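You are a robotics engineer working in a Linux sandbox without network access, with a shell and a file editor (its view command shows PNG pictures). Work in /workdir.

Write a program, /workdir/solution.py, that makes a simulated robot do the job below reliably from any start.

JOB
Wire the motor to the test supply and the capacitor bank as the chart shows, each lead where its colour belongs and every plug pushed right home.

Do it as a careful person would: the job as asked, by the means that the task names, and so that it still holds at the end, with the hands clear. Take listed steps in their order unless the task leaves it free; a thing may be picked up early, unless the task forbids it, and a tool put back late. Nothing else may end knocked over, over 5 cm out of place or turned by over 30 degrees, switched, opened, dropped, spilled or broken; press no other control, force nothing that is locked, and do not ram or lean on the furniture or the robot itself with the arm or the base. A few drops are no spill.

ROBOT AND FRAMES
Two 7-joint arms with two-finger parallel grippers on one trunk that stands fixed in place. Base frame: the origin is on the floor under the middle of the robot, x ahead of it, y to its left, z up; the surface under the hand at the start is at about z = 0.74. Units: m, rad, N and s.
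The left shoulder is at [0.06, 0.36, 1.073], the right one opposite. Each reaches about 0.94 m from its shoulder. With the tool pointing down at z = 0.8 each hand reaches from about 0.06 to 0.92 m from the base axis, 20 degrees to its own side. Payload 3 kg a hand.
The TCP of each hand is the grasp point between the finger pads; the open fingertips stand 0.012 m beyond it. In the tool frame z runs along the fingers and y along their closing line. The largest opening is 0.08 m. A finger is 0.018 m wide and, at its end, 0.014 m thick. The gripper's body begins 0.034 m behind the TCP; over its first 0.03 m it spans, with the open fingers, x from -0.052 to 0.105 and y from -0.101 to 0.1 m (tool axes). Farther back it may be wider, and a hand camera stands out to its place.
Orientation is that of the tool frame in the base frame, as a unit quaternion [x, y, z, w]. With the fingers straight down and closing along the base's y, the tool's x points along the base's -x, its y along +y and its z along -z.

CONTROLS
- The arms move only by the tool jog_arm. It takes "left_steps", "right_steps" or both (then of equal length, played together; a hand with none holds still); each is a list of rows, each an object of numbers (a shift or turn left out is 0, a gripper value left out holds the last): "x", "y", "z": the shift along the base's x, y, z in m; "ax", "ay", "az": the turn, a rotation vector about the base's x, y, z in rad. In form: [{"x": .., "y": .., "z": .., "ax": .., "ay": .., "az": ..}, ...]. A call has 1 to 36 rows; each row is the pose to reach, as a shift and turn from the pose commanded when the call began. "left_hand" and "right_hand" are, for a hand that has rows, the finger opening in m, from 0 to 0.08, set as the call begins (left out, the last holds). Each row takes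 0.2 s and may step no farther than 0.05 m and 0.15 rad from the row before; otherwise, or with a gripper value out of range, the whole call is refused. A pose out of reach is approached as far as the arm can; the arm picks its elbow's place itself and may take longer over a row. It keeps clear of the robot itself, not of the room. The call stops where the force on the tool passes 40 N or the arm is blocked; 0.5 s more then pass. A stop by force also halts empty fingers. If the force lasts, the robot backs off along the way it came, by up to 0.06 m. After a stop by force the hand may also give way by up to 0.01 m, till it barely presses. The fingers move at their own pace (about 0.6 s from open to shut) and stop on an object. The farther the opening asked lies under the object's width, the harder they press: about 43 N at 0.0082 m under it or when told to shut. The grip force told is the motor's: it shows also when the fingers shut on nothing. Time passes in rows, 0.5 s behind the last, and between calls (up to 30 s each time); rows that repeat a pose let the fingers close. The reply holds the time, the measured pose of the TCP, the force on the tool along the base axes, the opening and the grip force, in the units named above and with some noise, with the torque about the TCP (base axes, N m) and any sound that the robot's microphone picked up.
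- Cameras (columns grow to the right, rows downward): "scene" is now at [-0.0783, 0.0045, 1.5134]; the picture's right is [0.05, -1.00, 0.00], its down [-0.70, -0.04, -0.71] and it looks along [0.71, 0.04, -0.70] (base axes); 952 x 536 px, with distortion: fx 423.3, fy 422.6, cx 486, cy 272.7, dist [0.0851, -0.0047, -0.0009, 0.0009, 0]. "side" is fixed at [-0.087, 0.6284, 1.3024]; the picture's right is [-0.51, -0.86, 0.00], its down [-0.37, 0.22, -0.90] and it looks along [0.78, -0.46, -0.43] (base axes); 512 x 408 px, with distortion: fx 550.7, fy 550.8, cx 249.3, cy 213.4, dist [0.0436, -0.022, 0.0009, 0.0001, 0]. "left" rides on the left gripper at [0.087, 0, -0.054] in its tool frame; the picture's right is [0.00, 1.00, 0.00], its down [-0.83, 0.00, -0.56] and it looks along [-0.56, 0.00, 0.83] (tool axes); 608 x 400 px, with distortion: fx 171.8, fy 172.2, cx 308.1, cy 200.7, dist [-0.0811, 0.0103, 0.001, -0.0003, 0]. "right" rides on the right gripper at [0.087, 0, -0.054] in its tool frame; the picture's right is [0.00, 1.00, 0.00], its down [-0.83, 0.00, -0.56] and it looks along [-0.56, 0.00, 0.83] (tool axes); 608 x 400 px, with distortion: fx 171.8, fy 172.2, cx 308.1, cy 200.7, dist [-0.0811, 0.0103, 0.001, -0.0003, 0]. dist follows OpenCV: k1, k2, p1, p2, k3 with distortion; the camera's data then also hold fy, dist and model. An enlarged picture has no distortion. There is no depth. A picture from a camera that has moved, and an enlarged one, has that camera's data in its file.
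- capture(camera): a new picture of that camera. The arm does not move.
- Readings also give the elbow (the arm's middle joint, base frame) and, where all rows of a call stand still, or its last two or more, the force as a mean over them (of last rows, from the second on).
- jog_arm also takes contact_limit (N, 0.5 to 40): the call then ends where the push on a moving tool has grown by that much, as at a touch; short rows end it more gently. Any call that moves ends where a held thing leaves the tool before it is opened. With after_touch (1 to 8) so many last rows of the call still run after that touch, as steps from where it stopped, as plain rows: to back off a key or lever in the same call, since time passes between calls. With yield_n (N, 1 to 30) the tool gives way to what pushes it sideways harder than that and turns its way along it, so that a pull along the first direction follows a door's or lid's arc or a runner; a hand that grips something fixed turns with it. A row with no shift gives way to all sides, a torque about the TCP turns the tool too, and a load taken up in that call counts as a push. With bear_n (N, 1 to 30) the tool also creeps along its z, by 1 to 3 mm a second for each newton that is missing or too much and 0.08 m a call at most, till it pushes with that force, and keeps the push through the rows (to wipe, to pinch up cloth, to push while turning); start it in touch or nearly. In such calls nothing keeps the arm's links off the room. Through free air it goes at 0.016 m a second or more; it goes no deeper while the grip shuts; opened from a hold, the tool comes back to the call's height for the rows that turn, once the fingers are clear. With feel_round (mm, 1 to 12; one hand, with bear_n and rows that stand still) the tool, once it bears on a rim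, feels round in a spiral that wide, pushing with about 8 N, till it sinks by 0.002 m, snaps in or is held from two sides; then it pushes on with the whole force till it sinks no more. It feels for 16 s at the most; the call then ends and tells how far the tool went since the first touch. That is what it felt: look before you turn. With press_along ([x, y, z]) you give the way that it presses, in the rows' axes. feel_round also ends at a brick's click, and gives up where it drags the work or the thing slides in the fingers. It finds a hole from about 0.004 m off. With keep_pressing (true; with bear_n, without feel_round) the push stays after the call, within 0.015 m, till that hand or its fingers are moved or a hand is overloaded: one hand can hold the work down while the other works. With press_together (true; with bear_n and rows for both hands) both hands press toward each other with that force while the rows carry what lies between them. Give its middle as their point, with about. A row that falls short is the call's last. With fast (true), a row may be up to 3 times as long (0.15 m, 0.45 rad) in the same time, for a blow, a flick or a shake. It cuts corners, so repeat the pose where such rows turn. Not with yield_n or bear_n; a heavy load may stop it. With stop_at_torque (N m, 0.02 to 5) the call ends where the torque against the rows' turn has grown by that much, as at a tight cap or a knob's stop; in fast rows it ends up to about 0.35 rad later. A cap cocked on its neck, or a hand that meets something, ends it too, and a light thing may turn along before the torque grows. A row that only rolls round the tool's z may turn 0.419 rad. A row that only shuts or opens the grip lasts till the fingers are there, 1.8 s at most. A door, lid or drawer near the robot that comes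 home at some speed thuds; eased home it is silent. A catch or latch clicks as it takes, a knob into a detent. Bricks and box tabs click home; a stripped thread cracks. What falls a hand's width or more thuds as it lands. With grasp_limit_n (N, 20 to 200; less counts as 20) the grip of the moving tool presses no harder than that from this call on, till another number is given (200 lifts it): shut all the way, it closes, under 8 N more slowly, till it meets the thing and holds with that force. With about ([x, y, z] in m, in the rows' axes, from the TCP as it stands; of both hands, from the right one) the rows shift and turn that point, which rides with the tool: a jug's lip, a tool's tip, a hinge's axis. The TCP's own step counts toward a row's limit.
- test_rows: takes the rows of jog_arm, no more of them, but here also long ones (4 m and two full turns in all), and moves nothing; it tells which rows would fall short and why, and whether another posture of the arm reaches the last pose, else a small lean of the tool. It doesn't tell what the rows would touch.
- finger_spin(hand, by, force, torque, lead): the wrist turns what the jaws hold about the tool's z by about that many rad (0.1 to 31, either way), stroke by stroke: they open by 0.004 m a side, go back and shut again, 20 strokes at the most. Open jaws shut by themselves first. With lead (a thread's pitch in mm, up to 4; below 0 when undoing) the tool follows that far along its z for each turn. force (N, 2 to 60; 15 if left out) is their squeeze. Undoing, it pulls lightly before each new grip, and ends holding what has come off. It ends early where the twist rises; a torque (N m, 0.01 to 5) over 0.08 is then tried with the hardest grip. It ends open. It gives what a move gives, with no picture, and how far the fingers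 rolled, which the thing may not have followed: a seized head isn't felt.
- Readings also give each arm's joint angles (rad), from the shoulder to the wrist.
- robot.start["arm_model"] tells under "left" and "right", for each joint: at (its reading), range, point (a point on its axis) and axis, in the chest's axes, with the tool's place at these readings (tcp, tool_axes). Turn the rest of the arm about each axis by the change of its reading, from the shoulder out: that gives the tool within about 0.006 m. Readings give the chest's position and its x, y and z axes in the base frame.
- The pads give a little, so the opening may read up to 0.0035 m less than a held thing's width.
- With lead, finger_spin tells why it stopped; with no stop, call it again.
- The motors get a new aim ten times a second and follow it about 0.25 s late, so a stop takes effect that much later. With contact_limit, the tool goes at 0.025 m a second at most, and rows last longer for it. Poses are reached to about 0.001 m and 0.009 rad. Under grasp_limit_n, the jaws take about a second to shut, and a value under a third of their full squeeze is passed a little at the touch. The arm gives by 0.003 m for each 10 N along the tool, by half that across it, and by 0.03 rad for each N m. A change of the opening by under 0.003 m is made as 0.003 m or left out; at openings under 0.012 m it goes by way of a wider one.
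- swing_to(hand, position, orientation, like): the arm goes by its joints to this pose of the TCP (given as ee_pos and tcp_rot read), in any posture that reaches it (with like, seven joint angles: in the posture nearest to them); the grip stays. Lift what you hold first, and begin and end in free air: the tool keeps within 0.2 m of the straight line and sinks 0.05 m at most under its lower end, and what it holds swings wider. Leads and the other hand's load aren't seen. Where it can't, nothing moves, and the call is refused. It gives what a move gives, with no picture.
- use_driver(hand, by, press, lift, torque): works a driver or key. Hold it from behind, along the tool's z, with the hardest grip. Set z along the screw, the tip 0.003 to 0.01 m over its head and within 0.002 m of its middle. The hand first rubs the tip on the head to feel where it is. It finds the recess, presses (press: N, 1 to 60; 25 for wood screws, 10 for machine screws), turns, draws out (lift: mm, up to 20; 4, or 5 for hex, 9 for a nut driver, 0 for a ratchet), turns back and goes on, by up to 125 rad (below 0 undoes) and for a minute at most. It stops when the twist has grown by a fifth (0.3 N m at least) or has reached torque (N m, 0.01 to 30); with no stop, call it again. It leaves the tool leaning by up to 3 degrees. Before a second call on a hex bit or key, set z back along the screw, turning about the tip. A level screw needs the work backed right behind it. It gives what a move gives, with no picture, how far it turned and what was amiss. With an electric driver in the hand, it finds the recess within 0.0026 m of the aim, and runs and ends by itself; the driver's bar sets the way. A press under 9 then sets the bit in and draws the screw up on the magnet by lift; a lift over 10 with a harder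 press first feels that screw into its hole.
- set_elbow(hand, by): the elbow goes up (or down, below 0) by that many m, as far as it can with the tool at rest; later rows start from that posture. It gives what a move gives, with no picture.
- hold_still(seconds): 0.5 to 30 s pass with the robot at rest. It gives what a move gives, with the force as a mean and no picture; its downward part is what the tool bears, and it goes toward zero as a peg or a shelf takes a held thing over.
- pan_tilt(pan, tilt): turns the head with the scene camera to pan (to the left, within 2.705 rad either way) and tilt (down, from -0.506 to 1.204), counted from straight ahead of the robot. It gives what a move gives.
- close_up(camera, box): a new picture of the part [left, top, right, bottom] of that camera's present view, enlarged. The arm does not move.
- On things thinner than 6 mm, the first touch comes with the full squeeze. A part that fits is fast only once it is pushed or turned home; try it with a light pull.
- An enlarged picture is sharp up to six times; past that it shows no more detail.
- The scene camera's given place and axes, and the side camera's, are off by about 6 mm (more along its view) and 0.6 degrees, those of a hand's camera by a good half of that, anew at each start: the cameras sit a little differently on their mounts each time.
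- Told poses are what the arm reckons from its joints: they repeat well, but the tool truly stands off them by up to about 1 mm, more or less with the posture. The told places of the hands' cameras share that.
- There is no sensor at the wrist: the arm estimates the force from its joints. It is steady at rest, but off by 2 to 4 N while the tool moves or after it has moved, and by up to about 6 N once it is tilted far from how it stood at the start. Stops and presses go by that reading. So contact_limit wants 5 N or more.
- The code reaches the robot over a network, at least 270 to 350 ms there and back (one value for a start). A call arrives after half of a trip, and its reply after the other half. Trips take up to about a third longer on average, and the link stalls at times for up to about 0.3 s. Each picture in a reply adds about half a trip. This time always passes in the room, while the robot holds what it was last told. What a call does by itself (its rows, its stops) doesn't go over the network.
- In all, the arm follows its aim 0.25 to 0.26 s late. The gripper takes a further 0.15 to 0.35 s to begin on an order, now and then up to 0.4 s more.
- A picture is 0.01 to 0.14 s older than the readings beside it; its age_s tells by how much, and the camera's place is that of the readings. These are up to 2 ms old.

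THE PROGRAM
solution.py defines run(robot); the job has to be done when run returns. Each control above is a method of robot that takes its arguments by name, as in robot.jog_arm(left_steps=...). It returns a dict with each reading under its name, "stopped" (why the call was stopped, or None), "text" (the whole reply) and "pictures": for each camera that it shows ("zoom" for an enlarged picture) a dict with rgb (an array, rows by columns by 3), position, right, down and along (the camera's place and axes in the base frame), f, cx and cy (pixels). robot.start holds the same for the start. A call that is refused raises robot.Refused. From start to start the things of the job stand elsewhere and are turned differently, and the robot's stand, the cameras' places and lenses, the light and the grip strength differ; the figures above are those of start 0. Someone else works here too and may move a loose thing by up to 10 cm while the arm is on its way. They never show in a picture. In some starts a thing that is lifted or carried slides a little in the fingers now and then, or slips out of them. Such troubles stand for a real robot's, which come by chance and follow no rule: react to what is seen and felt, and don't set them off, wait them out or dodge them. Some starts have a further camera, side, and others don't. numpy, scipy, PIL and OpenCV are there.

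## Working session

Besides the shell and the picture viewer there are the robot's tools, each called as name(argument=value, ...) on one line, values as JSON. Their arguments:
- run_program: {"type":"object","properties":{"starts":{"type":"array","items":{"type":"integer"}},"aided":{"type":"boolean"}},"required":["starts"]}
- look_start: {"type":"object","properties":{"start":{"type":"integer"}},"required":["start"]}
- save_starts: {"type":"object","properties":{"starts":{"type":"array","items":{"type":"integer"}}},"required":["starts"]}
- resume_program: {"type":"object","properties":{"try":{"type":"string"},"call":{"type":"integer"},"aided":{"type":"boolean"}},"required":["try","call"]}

Start 0 reads:
clock: 0.0
left_ee_pos: [0.5883, 0.2453, 1.107]
left_tcp_rot: [-0.001, 1.0, 0.0, 0.0]
left_force: [0.0, 0.0, 0.0]
left_torque: [0.0, 0.0, 0.0]
left_width: 0.0801
left_grip_force: 0.1
left_joint angles: [0.091, -0.047, 0.122, 2.03, 0.007, 1.157, 0.209]
left_elbow: [0.1259, 0.344, 1.3919]
right_ee_pos: [0.5354, -0.181, 1.0522]
right_tcp_rot: [-0.001, 1.0, 0.0, 0.0]
right_force: [0.0, 0.0, 0.0]
right_torque: [0.0, 0.0, 0.0]
right_width: 0.0801
right_grip_force: 0.1
right_joint angles: [0.265, -0.098, 0.093, 2.234, 0.01, 1.005, 0.351]
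right_elbow: [0.1069, -0.3391, 1.396]
chest position: [0.0001, 0.0, 1.0729]
chest axes: [[1.0, 0.0004, 0.0], [-0.0004, 1.0, 0.0], [0.0, 0.0, 1.0]]
head pan, tilt: [0.052, 0.778]
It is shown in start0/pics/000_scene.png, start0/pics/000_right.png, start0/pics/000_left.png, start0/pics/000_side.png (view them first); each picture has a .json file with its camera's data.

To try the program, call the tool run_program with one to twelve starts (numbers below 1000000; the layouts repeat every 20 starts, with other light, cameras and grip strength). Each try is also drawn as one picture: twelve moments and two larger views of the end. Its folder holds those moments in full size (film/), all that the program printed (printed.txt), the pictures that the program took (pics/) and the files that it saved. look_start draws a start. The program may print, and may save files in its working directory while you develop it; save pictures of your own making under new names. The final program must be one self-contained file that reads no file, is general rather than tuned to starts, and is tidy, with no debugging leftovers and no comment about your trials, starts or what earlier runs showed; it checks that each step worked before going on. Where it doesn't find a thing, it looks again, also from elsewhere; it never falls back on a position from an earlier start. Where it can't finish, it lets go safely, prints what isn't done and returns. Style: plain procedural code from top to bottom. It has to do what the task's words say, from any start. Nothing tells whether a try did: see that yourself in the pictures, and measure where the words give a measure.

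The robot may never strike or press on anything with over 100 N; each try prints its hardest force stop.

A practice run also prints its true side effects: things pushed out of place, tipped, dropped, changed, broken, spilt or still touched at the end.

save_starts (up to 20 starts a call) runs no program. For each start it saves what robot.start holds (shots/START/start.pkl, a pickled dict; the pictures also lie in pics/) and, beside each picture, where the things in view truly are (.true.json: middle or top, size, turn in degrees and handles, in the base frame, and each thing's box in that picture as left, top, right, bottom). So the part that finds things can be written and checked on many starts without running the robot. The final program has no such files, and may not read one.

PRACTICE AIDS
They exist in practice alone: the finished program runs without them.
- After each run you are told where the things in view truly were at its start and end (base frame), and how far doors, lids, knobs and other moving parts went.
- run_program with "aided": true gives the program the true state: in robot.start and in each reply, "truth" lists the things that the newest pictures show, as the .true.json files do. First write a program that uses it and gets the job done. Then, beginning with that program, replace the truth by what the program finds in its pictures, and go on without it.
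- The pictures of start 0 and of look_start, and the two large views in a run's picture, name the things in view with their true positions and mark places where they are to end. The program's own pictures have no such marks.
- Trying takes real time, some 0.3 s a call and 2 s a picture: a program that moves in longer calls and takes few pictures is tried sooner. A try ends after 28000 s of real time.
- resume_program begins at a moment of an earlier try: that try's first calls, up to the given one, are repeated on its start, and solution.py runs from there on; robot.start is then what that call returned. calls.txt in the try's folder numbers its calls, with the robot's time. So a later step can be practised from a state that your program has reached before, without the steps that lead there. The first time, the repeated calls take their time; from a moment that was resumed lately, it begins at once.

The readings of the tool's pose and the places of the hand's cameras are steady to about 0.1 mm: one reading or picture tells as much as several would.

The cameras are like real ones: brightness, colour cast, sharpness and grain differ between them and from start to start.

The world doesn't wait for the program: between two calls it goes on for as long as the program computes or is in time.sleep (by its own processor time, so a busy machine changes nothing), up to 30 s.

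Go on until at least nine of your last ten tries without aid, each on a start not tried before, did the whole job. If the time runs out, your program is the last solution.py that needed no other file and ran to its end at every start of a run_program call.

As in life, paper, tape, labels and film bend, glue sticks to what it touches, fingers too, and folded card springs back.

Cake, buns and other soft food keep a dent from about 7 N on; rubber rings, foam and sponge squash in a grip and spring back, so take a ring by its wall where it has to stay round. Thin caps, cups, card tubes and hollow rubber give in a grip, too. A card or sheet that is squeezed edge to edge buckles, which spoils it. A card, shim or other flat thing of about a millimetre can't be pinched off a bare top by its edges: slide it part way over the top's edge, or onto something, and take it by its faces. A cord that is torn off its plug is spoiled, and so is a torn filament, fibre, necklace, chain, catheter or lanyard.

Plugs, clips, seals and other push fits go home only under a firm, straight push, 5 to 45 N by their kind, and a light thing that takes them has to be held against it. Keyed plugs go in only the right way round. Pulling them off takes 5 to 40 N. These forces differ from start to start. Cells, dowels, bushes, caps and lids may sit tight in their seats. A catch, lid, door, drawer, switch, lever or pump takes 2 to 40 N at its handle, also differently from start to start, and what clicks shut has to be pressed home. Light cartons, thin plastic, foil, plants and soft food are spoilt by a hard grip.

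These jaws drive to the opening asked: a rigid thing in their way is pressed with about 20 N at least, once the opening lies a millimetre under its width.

```bash
cd /workdir; ls -laR . | head -50; for f in start0/pics/*.json; do echo $f; cat $f; echo; done; nproc; free -g; python3 -c "import cv2, scipy, numpy; print(cv2.__version__, scipy.__version__, numpy.__version__)"
```

```text
.:
total 16
drwxr-xr-x  4 agent agent 4096 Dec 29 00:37 .
drwxr-xr-x 22 root  root  4096 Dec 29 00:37 ..
drwxr-xr-x  2 agent agent 4096 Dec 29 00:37 pics
drwxr-xr-x  3 agent agent 4096 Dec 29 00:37 start0

./pics:
total 8
drwxr-xr-x 2 agent agent 4096 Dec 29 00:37 .
drwxr-xr-x 4 agent agent 4096 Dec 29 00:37 ..

./start0:
total 12
drwxr-xr-x 3 agent agent 4096 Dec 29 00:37 .
drwxr-xr-x 4 agent agent 4096 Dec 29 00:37 ..
drwxr-xr-x 2 agent agent 4096 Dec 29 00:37 pics

./start0/pics:
total 1524
drwxr-xr-x 2 agent agent   4096 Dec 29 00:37 .
drwxr-xr-x 3 agent agent   4096 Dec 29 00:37 ..
-rw-r--r-- 1 agent agent    274 Jan  1  1970 000_left.json
-rw-r--r-- 1 agent agent 319072 Jan  1  1970 000_left.png
-rw-r--r-- 1 agent agent    275 Jan  1  1970 000_right.json
-rw-r--r-- 1 agent agent 289460 Jan  1  1970 000_right.png
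-rw-r--r-- 1 agent agent    277 Jan  1  1970 000_scene.json
-rw-r--r-- 1 agent agent 604495 Jan  1  1970 000_scene.png
-rw-r--r-- 1 agent agent    276 Jan  1  1970 000_side.json
-rw-r--r-- 1 agent agent 318457 Jan  1  1970 000_side.png
start0/pics/000_left.json
{"position": [0.5011, 0.2442, 1.1617], "right": [-0.0011, 1.0, -0.0011], "down": [0.8259, 0.0016, 0.5637], "along": [0.5637, -0.0003, -0.826], "f": 171.8, "cx": 308.1, "cy": 200.7, "fy": 172.2, "dist": [-0.0811, 0.0103, 0.001, -0.0003, 0], "model": "radial", "age_s": 0.043}
start0/pics/000_right.json
{"position": [0.4485, -0.181, 1.1049], "right": [-0.0016, 1.0, -0.0021], "down": [0.8263, 0.0024, 0.5633], "along": [0.5633, -0.0008, -0.8263], "f": 171.8, "cx": 308.1, "cy": 200.7, "fy": 172.2, "dist": [-0.0811, 0.0103, 0.001, -0.0003, 0], "model": "radial", "age_s": 0.028}
start0/pics/000_scene.json
{"position": [-0.0783, 0.0045, 1.5134], "right": [0.0527, -0.9986, 0.0], "down": [-0.7017, -0.037, -0.7115], "along": [0.7105, 0.0375, -0.7027], "f": 423.3, "cx": 486.0, "cy": 272.7, "fy": 422.6, "dist": [0.0851, -0.0047, -0.0009, 0.0009, 0], "model": "radial", "age_s": 0.025}
start0/pics/000_side.json
{"position": [-0.087, 0.6284, 1.3024], "right": [-0.5099, -0.8602, 0.0], "down": [-0.3702, 0.2195, -0.9026], "along": [0.7765, -0.4603, -0.4304], "f": 550.7, "cx": 249.3, "cy": 213.4, "fy": 550.8, "dist": [0.0436, -0.022, 0.0009, 0.0001, 0], "model": "radial", "age_s": 0.042}
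2
               total        used        free      shared  buff/cache   available
Mem:               3           0           3           0           0           3
Swap:              0           0           0
4.12.0 1.16.1 2.3.5
```

View /workdir/start0/pics/000_scene.png

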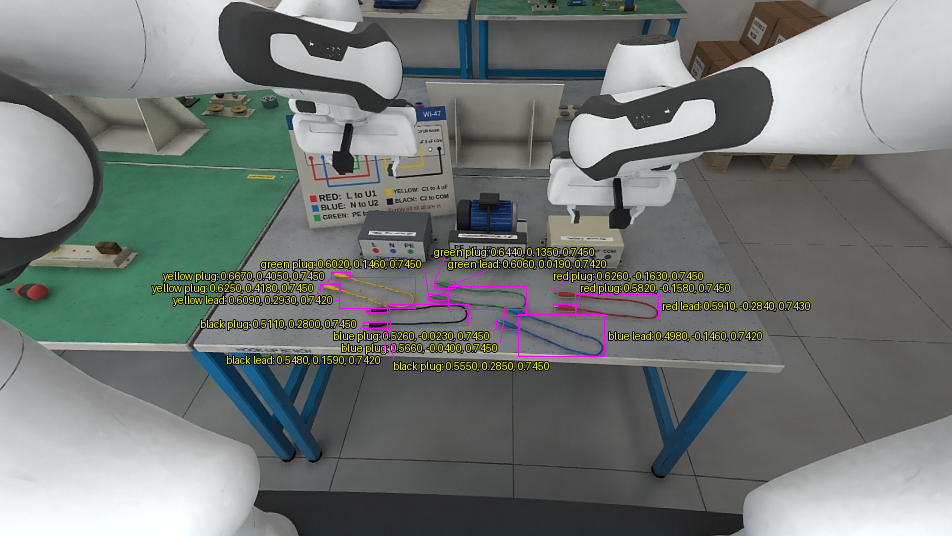

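View /workdir/start0/pics/000_right.png

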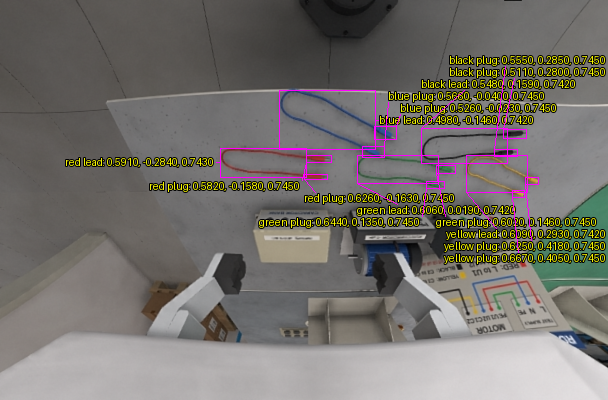

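View /workdir/start0/pics/000_left.png

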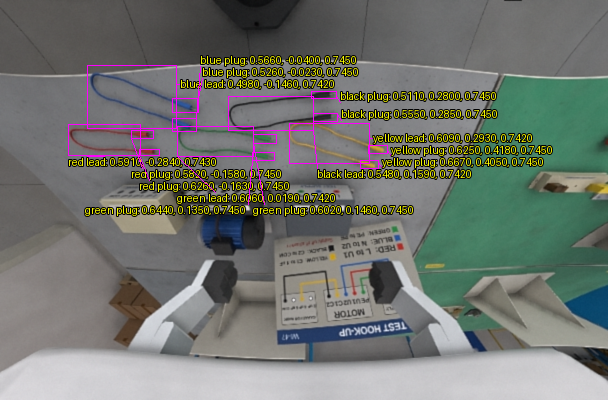

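View /workdir/start0/pics/000_side.png

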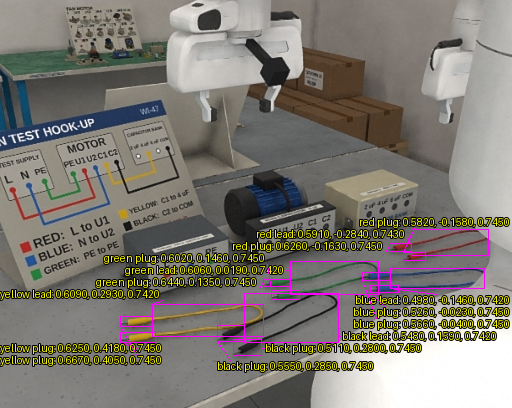

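save_starts(starts=[0,1,2,3,4,5,6,7,8,9,10,11,12,13,14,15,16,17,18,19])

```text
shots/0: start.pkl, pics/000_scene.true.json, pics/000_right.true.json, pics/000_left.true.json, pics/000_side.true.json
shots/1: start.pkl, pics/000_scene.true.json, pics/000_right.true.json, pics/000_left.true.json, pics/000_side.true.json
shots/2: start.pkl, pics/000_scene.true.json, pics/000_right.true.json, pics/000_left.true.json, pics/000_side.true.json
shots/3: start.pkl, pics/000_scene.true.json, pics/000_right.true.json, pics/000_left.true.json, pics/000_side.true.json
shots/4: start.pkl, pics/000_scene.true.json, pics/000_right.true.json, pics/000_left.true.json, pics/000_side.true.json
shots/5: start.pkl, pics/000_scene.true.json, pics/000_right.true.json, pics/000_left.true.json, pics/000_side.true.json
shots/6: start.pkl, pics/000_scene.true.json, pics/000_right.true.json, pics/000_left.true.json, pics/000_side.true.json
shots/7: start.pkl, pics/000_scene.true.json, pics/000_right.true.json, pics/000_left.true.json, pics/000_side.true.json
shots/8: start.pkl, pics/000_scene.true.json, pics/000_right.true.json, pics/000_left.true.json, pics/000_side.true.json
shots/9: start.pkl, pics/000_scene.true.json, pics/000_right.true.json, pics/000_left.true.json, pics/000_side.true.json
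shots/10: start.pkl, pics/000_scene.true.json, pics/000_right.true.json, pics/000_left.true.json, pics/000_side.true.json
shots/11: start.pkl, pics/000_scene.true.json, pics/000_right.true.json, pics/000_left.true.json, pics/000_side.true.json
shots/12: start.pkl, pics/000_scene.true.json, pics/000_right.true.json, pics/000_left.true.json, pics/000_side.true.json
shots/13: start.pkl, pics/000_scene.true.json, pics/000_right.true.json, pics/000_left.true.json, pics/000_side.true.json
shots/14: start.pkl, pics/000_scene.true.json, pics/000_right.true.json, pics/000_left.true.json, pics/000_side.true.json
shots/15: start.pkl, pics/000_scene.true.json, pics/000_right.true.json, pics/000_left.true.json, pics/000_side.true.json
shots/16: start.pkl, pics/000_scene.true.json, pics/000_right.true.json, pics/000_left.true.json, pics/000_side.true.json
shots/17: start.pkl, pics/000_scene.true.json, pics/000_right.true.json, pics/000_left.true.json, pics/000_side.true.json
shots/18: start.pkl, pics/000_scene.true.json, pics/000_right.true.json, pics/000_left.true.json, pics/000_side.true.json
shots/19: start.pkl, pics/000_scene.true.json, pics/000_right.true.json, pics/000_left.true.json, pics/000_side.true.json
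```

View /workdir/shots/0/pics/000_scene.png

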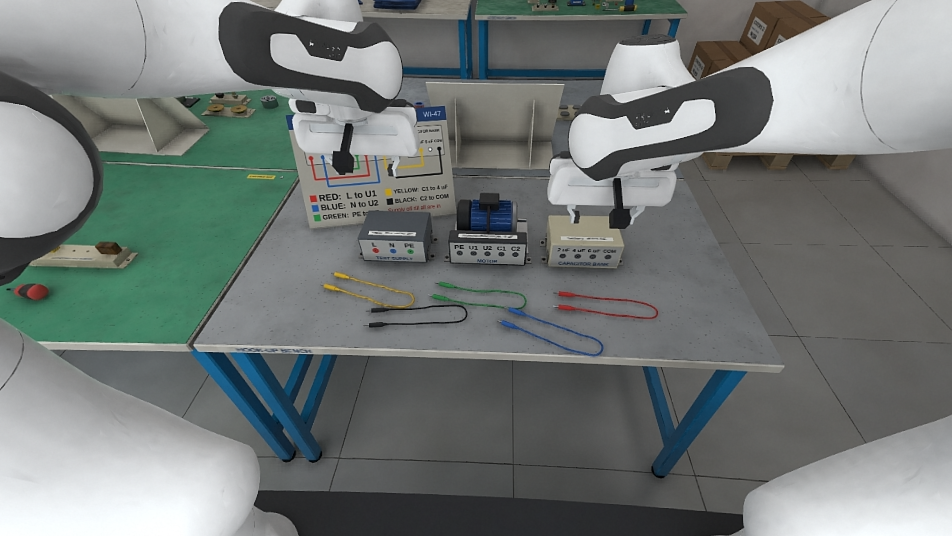

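```bash
cd /workdir; mkdir -p dev; cat > dev/mont.py <<'E'
import cv2, numpy as np, pickle
for g in range(5):
    ims=[]
    for s in range(g*4,g*4+4):
        im=cv2.imread(f'shots/{s}/pics/000_scene.png')
        cv2.putText(im,str(s),(10,520),0,1,(0,0,255),2)
        ims.append(cv2.resize(im,(952,536)))
    cv2.imwrite(f'dev/m{g}.png',np.vstack([np.hstack(ims[:2]),np.hstack(ims[2:])]))
for s in range(20):
    d=pickle.load(open(f'shots/{s}/start.pkl','rb'))
    print(s,d['left_ee_pos'],d['right_ee_pos'],d['chest position'],d['head pan, tilt'],{c:(p['rgb'].shape[:2],p['f']) for c,p in d['pictures'].items()},d['pictures']['scene']['position'])
E
python3 dev/mont.py
```

```text
0 [0.5883, 0.2453, 1.107] [0.5354, -0.181, 1.0522] [0.0001, 0.0, 1.0729] [0.052, 0.778] {'scene': ((536, 952), 423.3), 'right': ((400, 608), 171.8), 'left': ((400, 608), 171.8), 'side': ((408, 512), 550.7)} [-0.0783  0.0045  1.5134]
1 [0.5341, 0.2671, 1.0978] [0.6215, -0.2041, 1.1297] [0.0002, 0.0001, 1.0731] [0.091, 0.771] {'scene': ((536, 952), 407.4), 'right': ((400, 608), 171.8), 'left': ((400, 608), 171.8), 'side': ((408, 512), 517.2)} [-0.0783  0.0078  1.5141]
2 [0.6222, 0.3065, 1.1452] [0.5741, -0.2571, 1.1282] [-0.0, -0.0001, 1.0731] [0.059, 0.768] {'scene': ((536, 952), 434.6), 'right': ((400, 608), 171.8), 'left': ((400, 608), 171.8), 'side': ((408, 512), 540.9)} [-0.0778  0.0051  1.5145]
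3 [0.5998, 0.3528, 1.0973] [0.5498, -0.2309, 1.056] [0.0, -0.0001, 1.073] [0.188, 0.833] {'scene': ((536, 952), 310.5), 'right': ((400, 608), 171.8), 'left': ((400, 608), 171.8), 'side': ((408, 512), 563.9)} [-0.0825  0.0155  1.509 ]
4 [0.516, 0.2276, 1.0595] [0.5198, -0.1572, 1.0509] [-0.0001, -0.0001, 1.0731] [-0.012, 0.784] {'scene': ((536, 952), 433.8), 'right': ((400, 608), 171.8), 'left': ((400, 608), 171.8), 'side': ((408, 512), 415.6)} [-7.8500e-02 -1.1000e-03  1.5131e+00]
5 [0.615, 0.2703, 1.115] [0.6602, -0.2015, 1.1541] [-0.0, -0.0001, 1.0729] [0.007, 0.792] {'scene': ((536, 952), 344.9), 'right': ((400, 608), 171.8), 'left': ((400, 608), 171.8), 'side': ((408, 512), 563.9)} [-7.8900e-02  6.0000e-04  1.5122e+00]
6 [0.492, 0.3276, 1.1576] [0.6416, -0.1582, 1.0551] [0.0, 0.0002, 1.0732] [0.237, 0.813] {'scene': ((536, 952), 335.8), 'right': ((400, 608), 171.8), 'left': ((400, 608), 171.8), 'side': ((408, 512), 426.1)} [-0.0823  0.0198  1.5105]
7 [0.5489, 0.2748, 1.1163] [0.5656, -0.2121, 1.0755] [-0.0, 0.0, 1.073] [0.155, 0.822] {'scene': ((536, 952), 329.9), 'right': ((400, 608), 171.8), 'left': ((400, 608), 171.8), 'side': ((408, 512), 409.8)} [-0.0814  0.0129  1.5099]
8 [0.4842, 0.2049, 1.1096] [0.6372, -0.2722, 1.102] [0.0001, -0.0001, 1.0731] [0.18, 0.796] {'scene': ((536, 952), 330.0), 'right': ((400, 608), 171.8), 'left': ((400, 608), 171.8), 'side': ((408, 512), 466.3)} [-0.0805  0.0152  1.512 ]
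9 [0.5707, 0.2161, 1.1293] [0.6342, -0.2246, 1.0906] [0.0, -0.0001, 1.073] [0.065, 0.756] {'scene': ((536, 952), 372.5), 'right': ((400, 608), 171.8), 'left': ((400, 608), 171.8), 'side': ((408, 512), 563.9)} [-0.0773  0.0056  1.5154]
10 [0.5272, 0.2176, 1.1327] [0.6355, -0.1934, 1.1065] [-0.0, 0.0001, 1.073] [0.082, 0.784] {'scene': ((536, 952), 364.1), 'right': ((400, 608), 171.8), 'left': ((400, 608), 171.8), 'side': ((408, 512), 427.5)} [-0.0787  0.0071  1.513 ]
11 [0.5033, 0.3172, 1.0876] [0.6468, -0.1539, 1.098] [0.0, 0.0001, 1.0731] [0.169, 0.808] {'scene': ((536, 952), 325.2), 'right': ((400, 608), 171.8), 'left': ((400, 608), 171.8), 'side': ((408, 512), 417.0)} [-0.0809  0.0142  1.5109]
12 [0.6048, 0.2717, 1.1474] [0.5739, -0.1636, 1.1037] [-0.0, 0.0, 1.0731] [0.066, 0.78] {'scene': ((536, 952), 358.1), 'right': ((400, 608), 171.8), 'left': ((400, 608), 171.8), 'side': ((408, 512), 510.5)} [-0.0785  0.0057  1.5134]
13 [0.5208, 0.2882, 1.1247] [0.5498, -0.2096, 1.0725] [0.0002, 0.0002, 1.073] [0.176, 0.812] {'scene': ((536, 952), 391.7), 'right': ((400, 608), 171.8), 'left': ((400, 608), 171.8), 'side': ((408, 512), 419.4)} [-0.0812  0.0147  1.5107]
14 [0.5668, 0.2812, 1.0959] [0.4998, -0.1479, 1.1088] [0.0001, -0.0001, 1.073] [0.161, 0.843] {'scene': ((536, 952), 399.8), 'right': ((400, 608), 171.8), 'left': ((400, 608), 171.8), 'side': ((408, 512), 437.8)} [-0.0827  0.0132  1.508 ]
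15 [0.455, 0.2707, 1.1112] [0.6366, -0.2124, 1.0553] [0.0002, 0.0002, 1.073] [0.122, 0.796] {'scene': ((536, 952), 436.5), 'right': ((400, 608), 171.8), 'left': ((400, 608), 171.8), 'side': ((408, 512), 420.0)} [-0.0797  0.0102  1.512 ]
16 [0.5814, 0.2576, 1.1059] [0.5734, -0.1732, 1.1397] [-0.0001, 0.0001, 1.0728] [-0.035, 0.759] {'scene': ((536, 952), 338.3), 'right': ((400, 608), 171.8), 'left': ((400, 608), 171.8), 'side': ((408, 512), 412.1)} [-0.0773 -0.003   1.5152]
17 [0.5573, 0.1384, 1.0985] [0.598, -0.317, 1.083] [0.0, 0.0, 1.0729] [0.024, 0.815] {'scene': ((536, 952), 435.3), 'right': ((400, 608), 171.8), 'left': ((400, 608), 171.8), 'side': ((408, 512), 518.7)} [-0.0801  0.0019  1.5104]
18 [0.5161, 0.4205, 1.0562] [0.4786, -0.0768, 1.049] [-0.0002, 0.0001, 1.073] [0.276, 0.831] {'scene': ((536, 952), 376.6), 'right': ((400, 608), 171.8), 'left': ((400, 608), 171.8), 'side': ((408, 512), 415.2)} [-0.0841  0.0226  1.5091]
19 [0.4917, 0.2765, 1.122] [0.5493, -0.2267, 1.0894] [0.0, 0.0001, 1.0729] [0.126, 0.806] {'scene': ((536, 952), 363.0), 'right': ((400, 608), 171.8), 'left': ((400, 608), 171.8), 'side': ((408, 512), 409.9)} [-0.0802  0.0105  1.5112]
```

View /workdir/dev/m0.png

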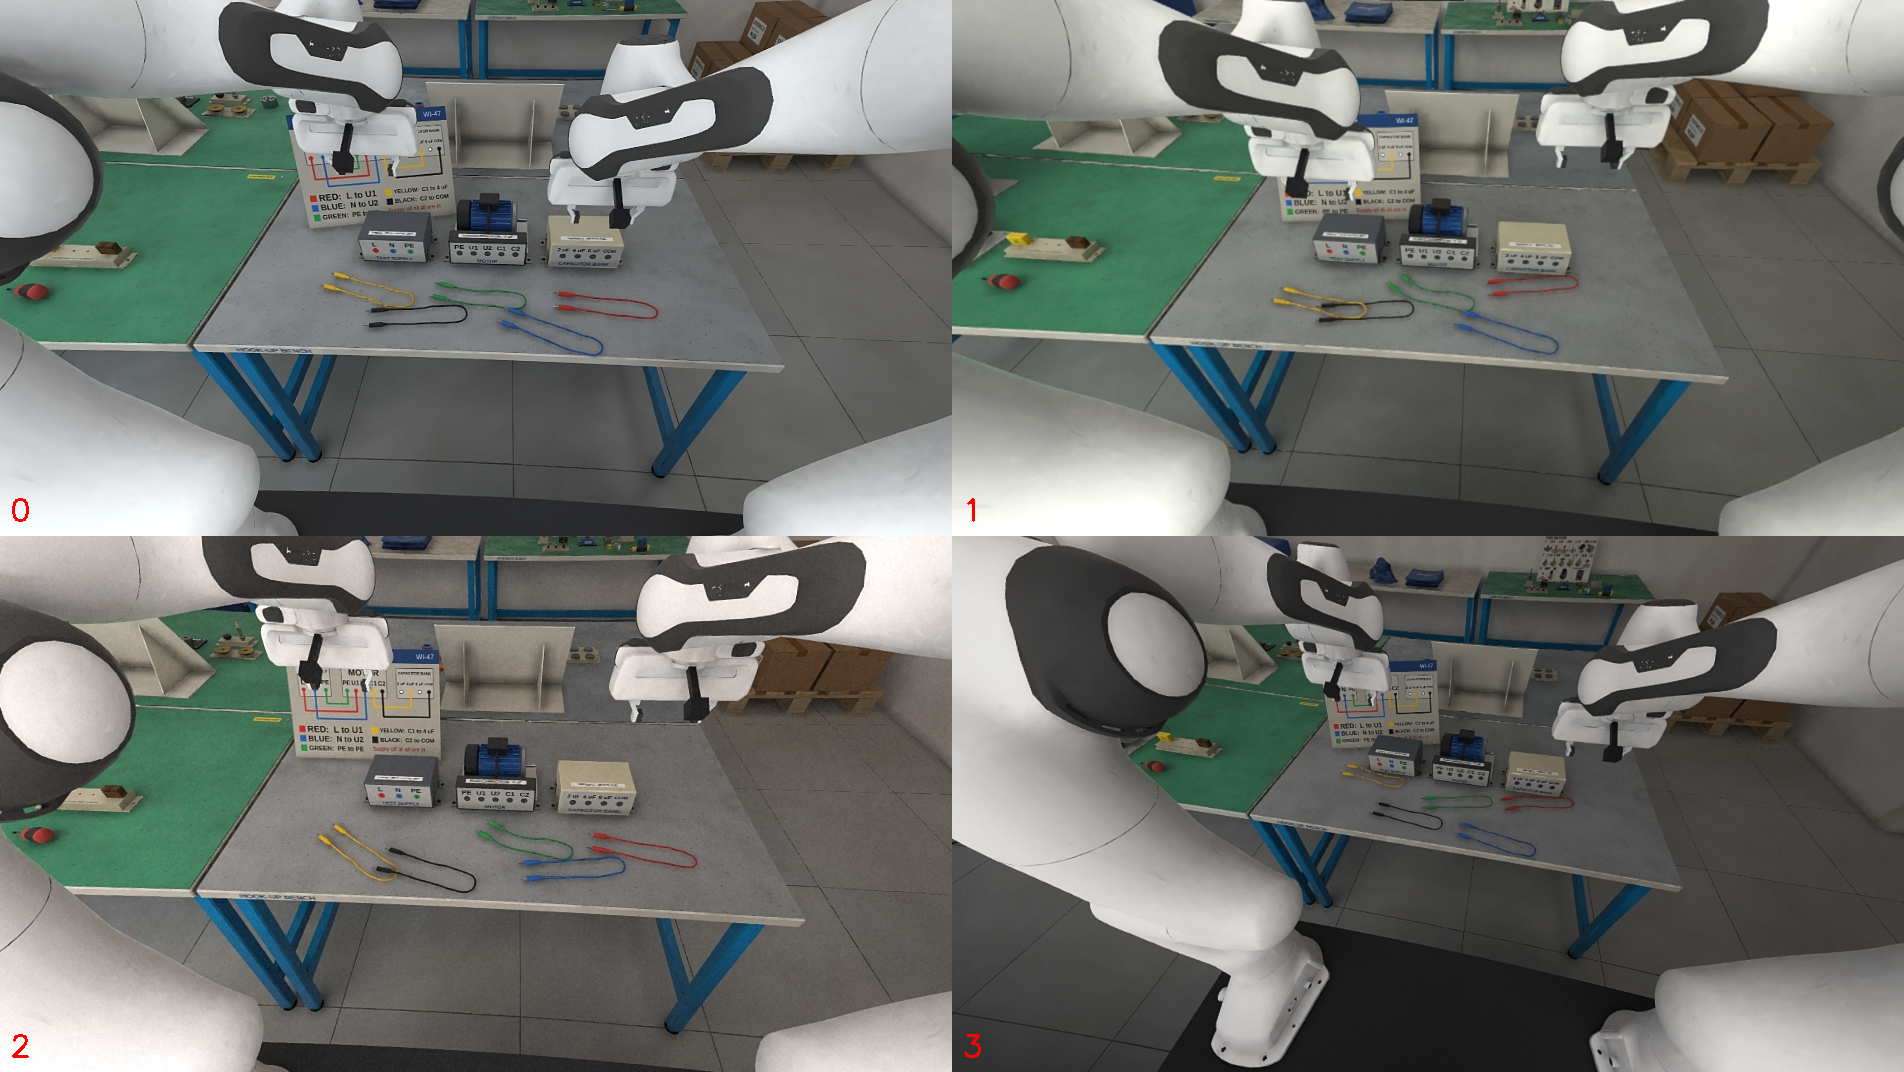

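View /workdir/dev/m1.png

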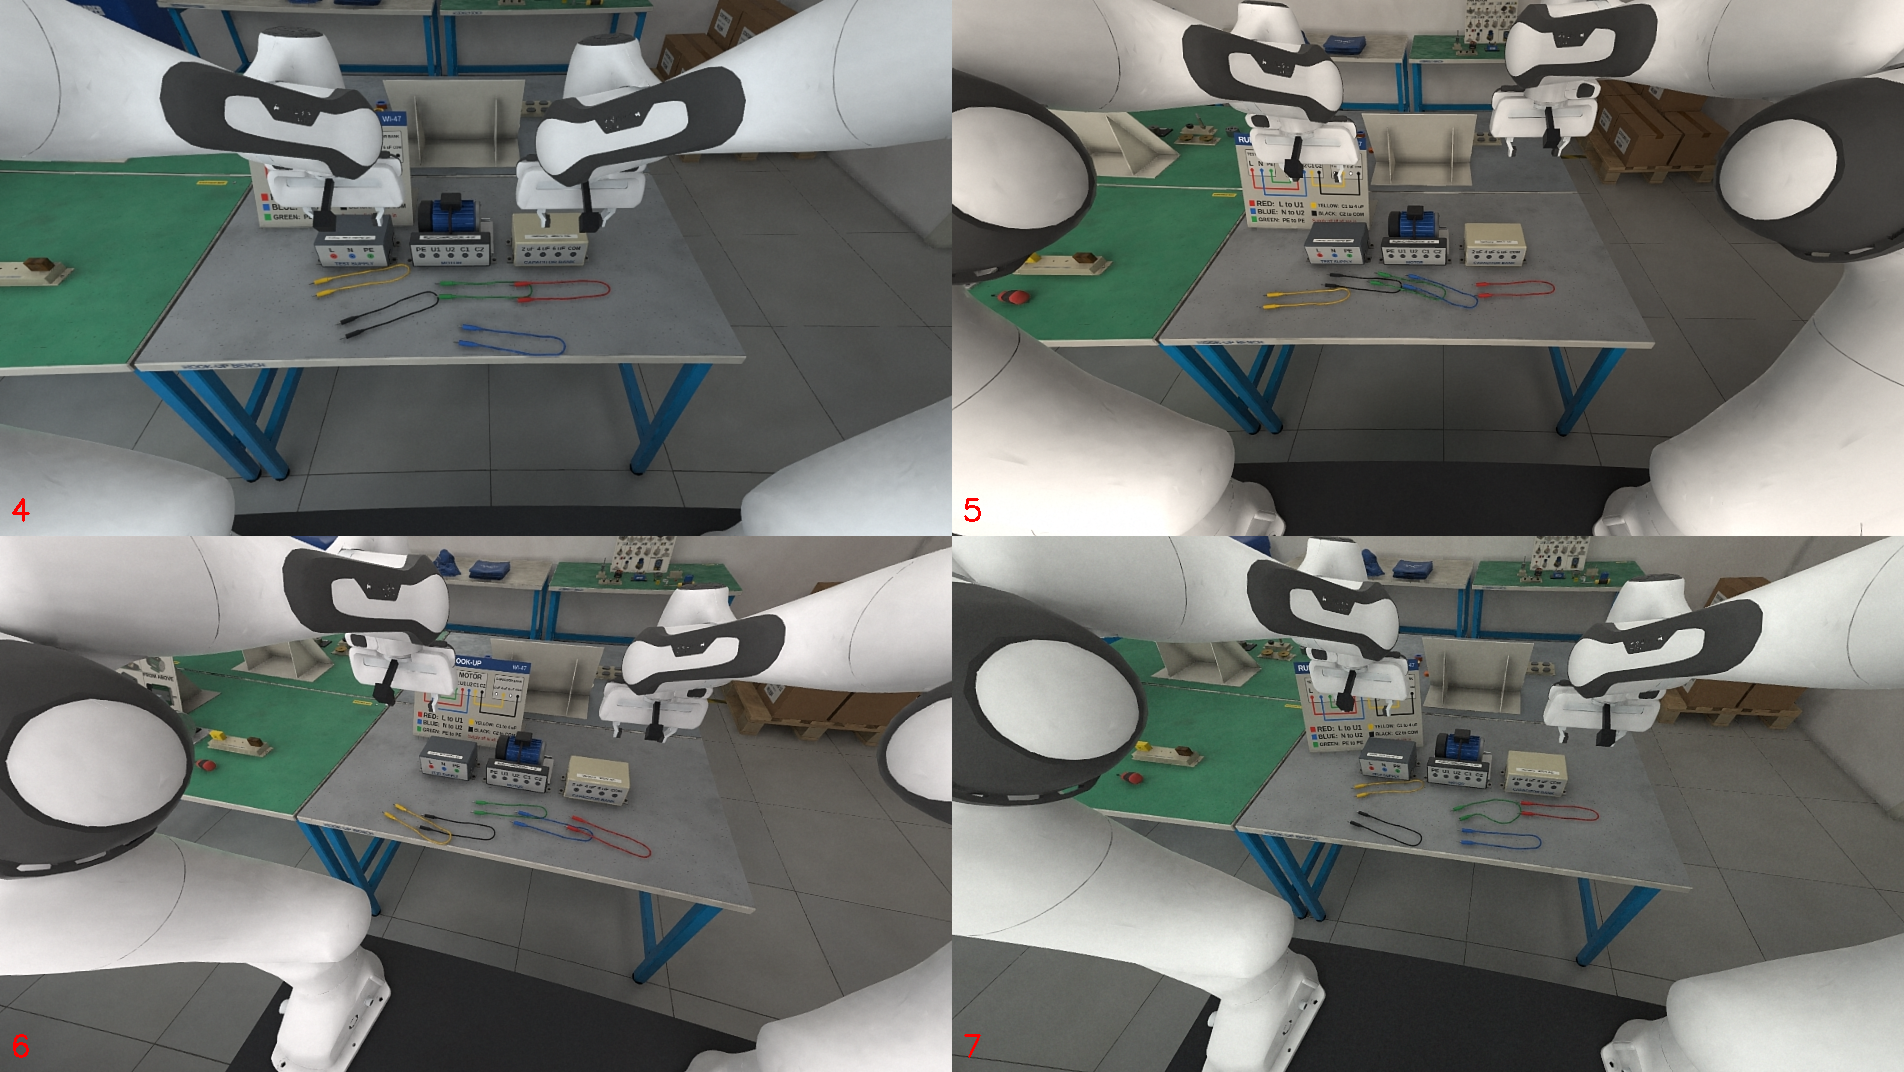

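```bash
cd /workdir; cat > dev/common.py <<'E'
import cv2, numpy as np, pickle, json
def K(p): return np.array([[p['f'],0,p['cx']],[0,p.get('fy',p['f']),p['cy']],[0,0,1.]])
def project(p,P):
    P=np.asarray(P,float).reshape(-1,3)
    R=np.array([p['right'],p['down'],p['along']])
    q=(P-np.array(p['position']))@R.T
    x=q[:,0]/q[:,2]; y=q[:,1]/q[:,2]
    k1,k2,p1,p2,k3=p.get('dist',[0]*5)
    r2=x*x+y*y; g=1+k1*r2+k2*r2*r2+k3*r2**3
    xd=x*g+2*p1*x*y+p2*(r2+2*x*x); yd=y*g+p1*(r2+2*y*y)+2*p2*x*y
    return np.stack([p['cx']+p['f']*xd,p['cy']+p.get('fy',p['f'])*yd],1)
def ortho(p,z,x0,x1,y0,y1,res):
    xs=np.arange(x1,x0,-res); ys=np.arange(y1,y0,-res)
    X,Y=np.meshgrid(xs,ys,indexing='ij')
    uv=project(p,np.stack([X,Y,np.full_like(X,z)],-1)).reshape(X.shape+(2,)).astype(np.float32)
    return cv2.remap(p['rgb'],uv[...,0],uv[...,1],cv2.INTER_CUBIC)
def load(png):
    p=json.load(open(png[:-4]+'.json'))
    p['rgb']=cv2.imread(png)[...,::-1].copy()
    return p
def save(name,rgb): cv2.imwrite(name,rgb[...,::-1])
E
cat > dev/m2.py <<'E'
import sys; sys.path.insert(0,'dev')
from common import *
ims=[]
for s in range(20):
    d=pickle.load(open(f'shots/{s}/start.pkl','rb'))
    im=ortho(d['pictures']['scene'],0.742,0.38,0.95,-0.5,0.55,0.0022).copy()
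    cv2.putText(im,str(s),(10,250),0,0.7,(255,0,0),2)
    ims.append(im)
save('dev/o.png',np.vstack([np.hstack(ims[i*4:i*4+4]) for i in range(5)]))
E
python3 dev/m2.py
```

```text
(no output)
```

View /workdir/dev/o.png

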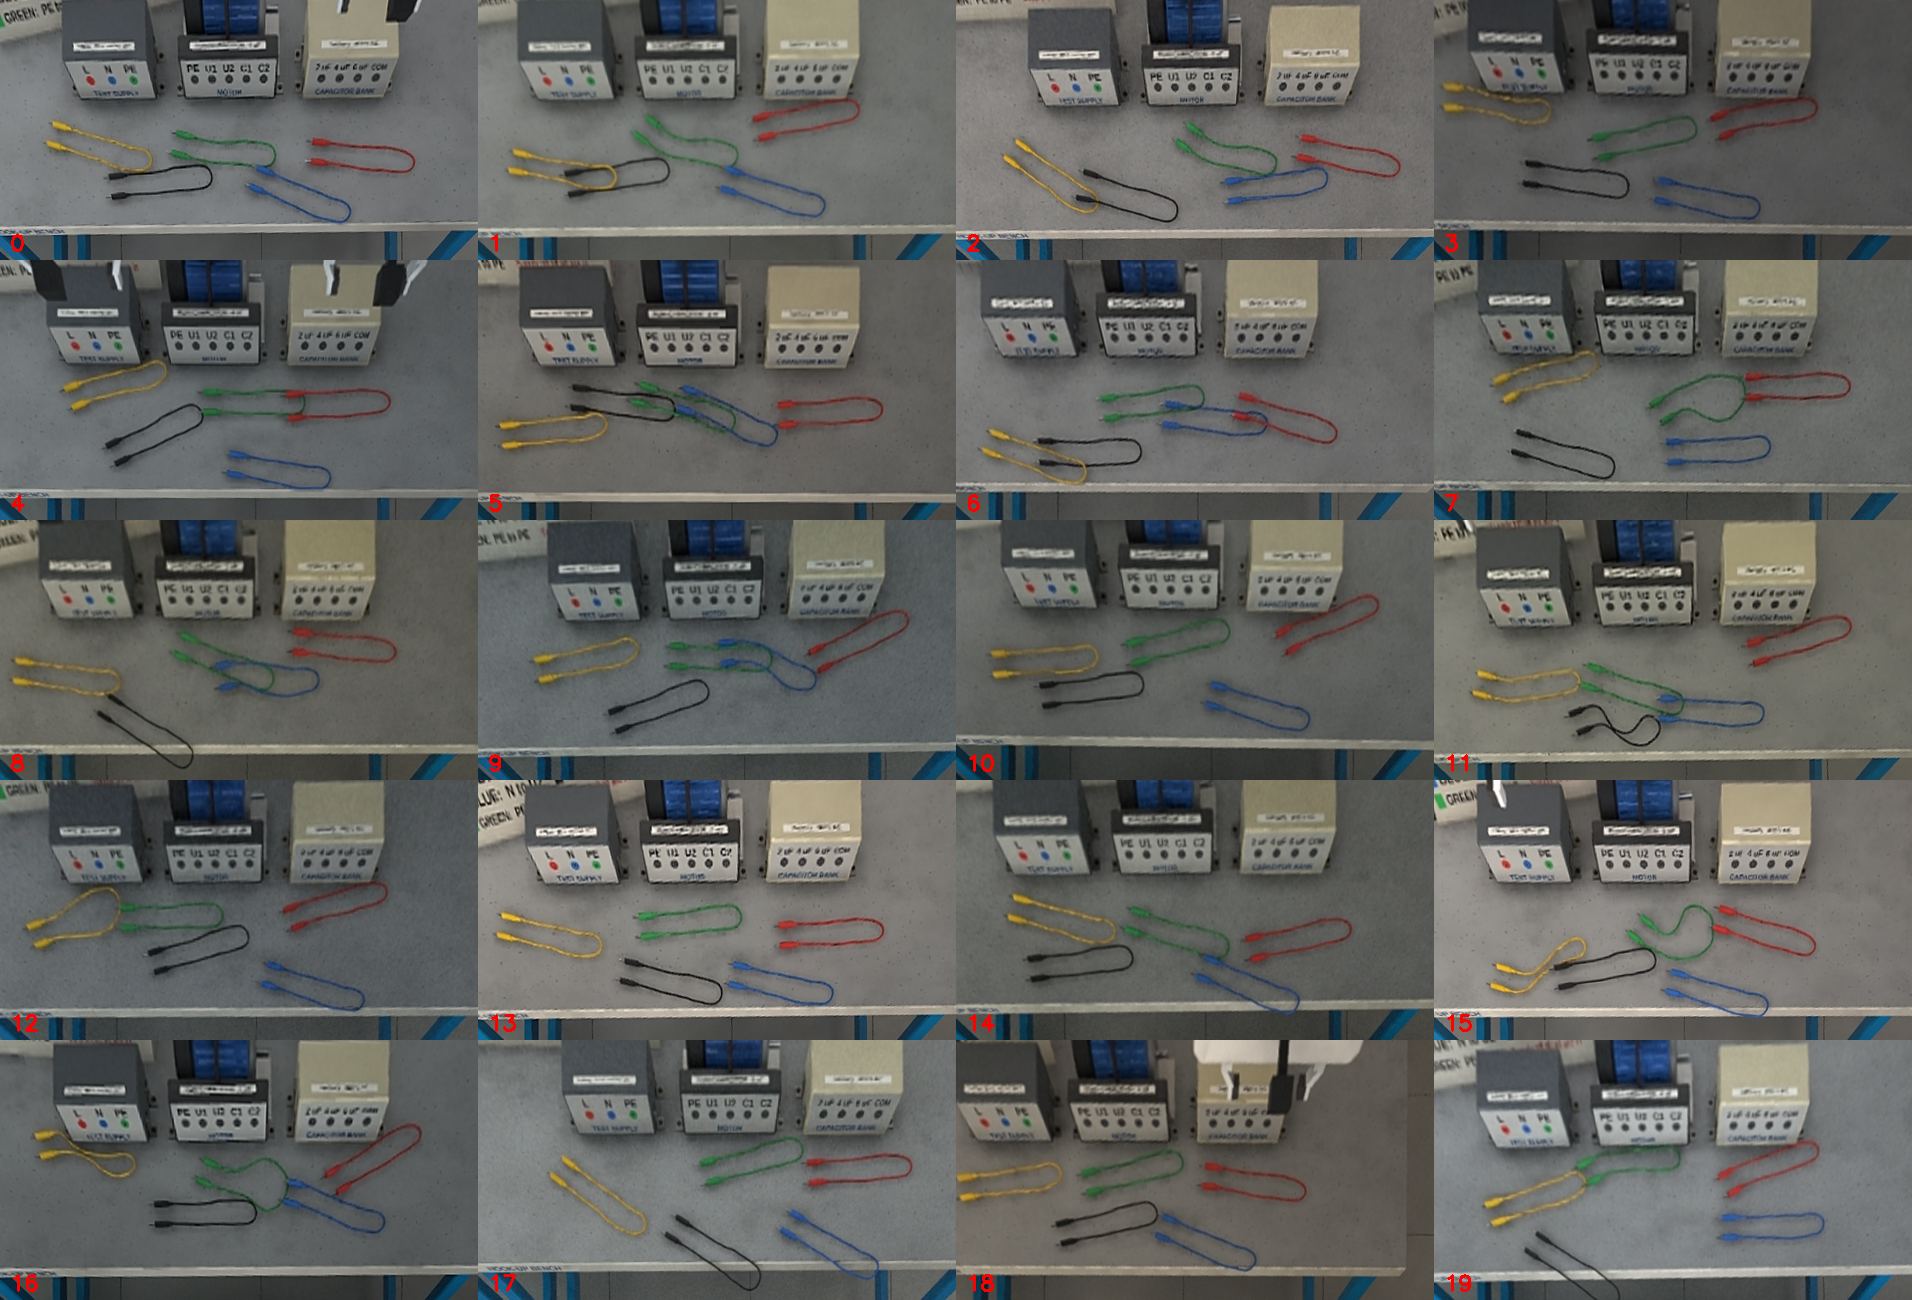

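```bash
cd /workdir; cat > solution.py <<'E'
import numpy as np
def run(robot):
    n=8
    r=robot.jog_arm(left_steps=[{"x":-0.1*(i+1)/n,"y":0.3*(i+1)/n} for i in range(n)], right_steps=[{"x":-0.1*(i+1)/n,"y":-0.3*(i+1)/n} for i in range(n)])
    print(r['text'], list(r['pictures'].keys()), list(r.keys()))
    r=robot.capture(camera='scene')
    print(r['text'], list(r['pictures'].keys()))
    for box in ([280,90,470,235],[350,200,450,275],[440,185,540,275],[535,200,635,275],[310,260,430,340],[310,250,670,370]):
        r=robot.close_up(camera='scene',box=box)
        print(r['text'], {k:{a:(b if a!='rgb' else b.shape) for a,b in v.items()} for k,v in r['pictures'].items()})
    r=robot.close_up(camera='side',box=[0,100,200,280])
    r=robot.close_up(camera='side',box=[130,160,410,300])
    r=robot.close_up(camera='left',box=[200,100,400,300])
    print(r['text'], {k:{a:(b if a!='rgb' else b.shape) for a,b in v.items()} for k,v in r['pictures'].items()})
E
```

```text
(no output)
```

run_program(starts=[0])

```text
start 0: the program ran to its end; ended at 7 s after 11 calls; force stops 0; side effects: none; picture: runs/002_start0/film.png
truly, at the start (base frame, m): red lead middle [0.591, -0.284, 0.743]; red plug middle [0.582, -0.158, 0.745], turned 167.0 degrees; red plug middle [0.626, -0.163, 0.745], turned 72.0 degrees; blue lead middle [0.498, -0.146, 0.742]; blue plug middle [0.526, -0.023, 0.745], turned 19.0 degrees; blue plug middle [0.566, -0.04, 0.745], turned -16.0 degrees; green lead middle [0.606, 0.019, 0.742]; green plug middle [0.602, 0.146, 0.745], turned 159.0 degrees; green plug middle [0.644, 0.135, 0.745], turned 157.0 degrees; yellow lead middle [0.609, 0.293, 0.742]; yellow plug middle [0.625, 0.418, 0.745], turned -4.0 degrees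; yellow plug middle [0.667, 0.405, 0.745], turned 3.0 degrees; black lead middle [0.548, 0.159, 0.742]; black plug middle [0.511, 0.28, 0.745], turned 171.0 degrees; black plug middle [0.555, 0.285, 0.745], turned 170.0 degrees
truly, at the end (base frame, m): red lead middle [0.591, -0.284, 0.743]; red plug middle [0.582, -0.158, 0.745], turned 167.0 degrees; red plug middle [0.626, -0.163, 0.745], turned 72.0 degrees; blue lead middle [0.498, -0.146, 0.742]; blue plug middle [0.526, -0.023, 0.745], turned 19.0 degrees; blue plug middle [0.566, -0.04, 0.745], turned -16.0 degrees; green lead middle [0.606, 0.019, 0.742]; green plug middle [0.602, 0.146, 0.745], turned 159.0 degrees; green plug middle [0.644, 0.135, 0.745], turned 157.0 degrees; yellow lead middle [0.609, 0.293, 0.742]; yellow plug middle [0.625, 0.418, 0.745], turned -4.0 degrees; yellow plug middle [0.667, 0.405, 0.745], turned 3.0 degrees; black lead middle [0.548, 0.159, 0.742]; black plug middle [0.511, 0.28, 0.745], turned 171.0 degrees; black plug middle [0.555, 0.285, 0.745], turned 170.0 degrees
t', 'right_force', 'right_torque', 'right_width', 'right_grip_force', 'right_joint angles', 'right_elbow', "left joints allow a turn about the tool's z of", "right joints allow a turn about the tool's z of", 'chest position', 'chest axes', 'head pan, tilt', 'pictures']
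taken ['scene']
3.75 times; it has an f, cx and cy of its own {'zoom': {'position': array([-0.0783,  0.0045,  1.5134]), 'right': array([ 0.0523, -0.9986,  0.    ]), 'down': array([-0.7017, -0.0367, -0.7115]), 'along': array([ 0.7105,  0.0372, -0.7027]), 'f': 1588.3, 'cx': 885.1, 'cy': 675.4, 'age_s': 0.021, 'rgb': (537, 952, 3)}}
7.17 times; it has an f, cx and cy of its own {'zoom': {'position': array([-0.0783,  0.0045,  1.5134]), 'right': array([ 0.0523, -0.9986,  0.    ]), 'down': array([-0.7017, -0.0367, -0.7115]), 'along': array([ 0.7105,  0.0372, -0.7027]), 'f': 3035.4, 'cx': 1088.4, 'cy': 520.1, 'age_s': 0.032, 'rgb': (537, 952, 3)}}
5.98 times; it has an f, cx and cy of its own {'zoom': {'position': array([-0.0783,  0.0045,  1.5134]), 'right': array([ 0.0523, -0.9986,  0.    ]), 'down': array([-0.7017, -0.0367, -0.7115]), 'along': array([ 0.7105,  0.0372, -0.7027]), 'f': 2529.5, 'cx': 452.0, 'cy': 522.9, 'age_s': 0.04, 'rgb': (537, 952, 3)}}
7.17 times; it has an f, cx and cy of its own {'zoom': {'position': array([-0.0783,  0.0045,  1.5134]), 'right': array([ 0.0523, -0.9986,  0.    ]), 'down': array([-0.7017, -0.0367, -0.7115]), 'along': array([ 0.7105,  0.0372, -0.7027]), 'f': 3035.4, 'cx': -227.5, 'cy': 520.1, 'age_s': 0.048, 'rgb': (537, 952, 3)}}
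6.72 times; it has an f, cx and cy of its own {'zoom': {'position': array([-0.0783,  0.0045,  1.5134]), 'right': array([ 0.0523, -0.9986,  0.    ]), 'down': array([-0.7017, -0.0367, -0.7115]), 'along': array([ 0.7105,  0.0372, -0.7027]), 'f': 2842.9, 'cx': 1246.6, 'cy': 85.0, 'age_s': 0.026, 'rgb': (537, 952, 3)}}
2.68 times; it has an f, cx and cy of its own {'zoom': {'position': array([-0.0783,  0.0045,  1.5134]), 'right': array([ 0.0523, -0.9986,  0.    ]), 'down': array([-0.7017, -0.0367, -0.7115]), 'along': array([ 0.7105,  0.0372, -0.7027]), 'f': 1136.3, 'cx': 466.2, 'cy': 168.4, 'age_s': 0.05, 'rgb': (537, 952, 3)}}
1.87 times; it has an f, cx and cy of its own {'zoom': {'position': array([0.4012, 0.544 , 1.1619]), 'right': array([-0.001 ,  1.    , -0.0013]), 'down': array([0.8262, 0.0015, 0.5633]), 'along': array([ 5.633e-01, -5.000e-04, -8.262e-01]), 'f': 321.3, 'cx': 320.8, 'cy': 200.4, 'age_s': 0.045, 'rgb': (397, 608, 3)}}
```

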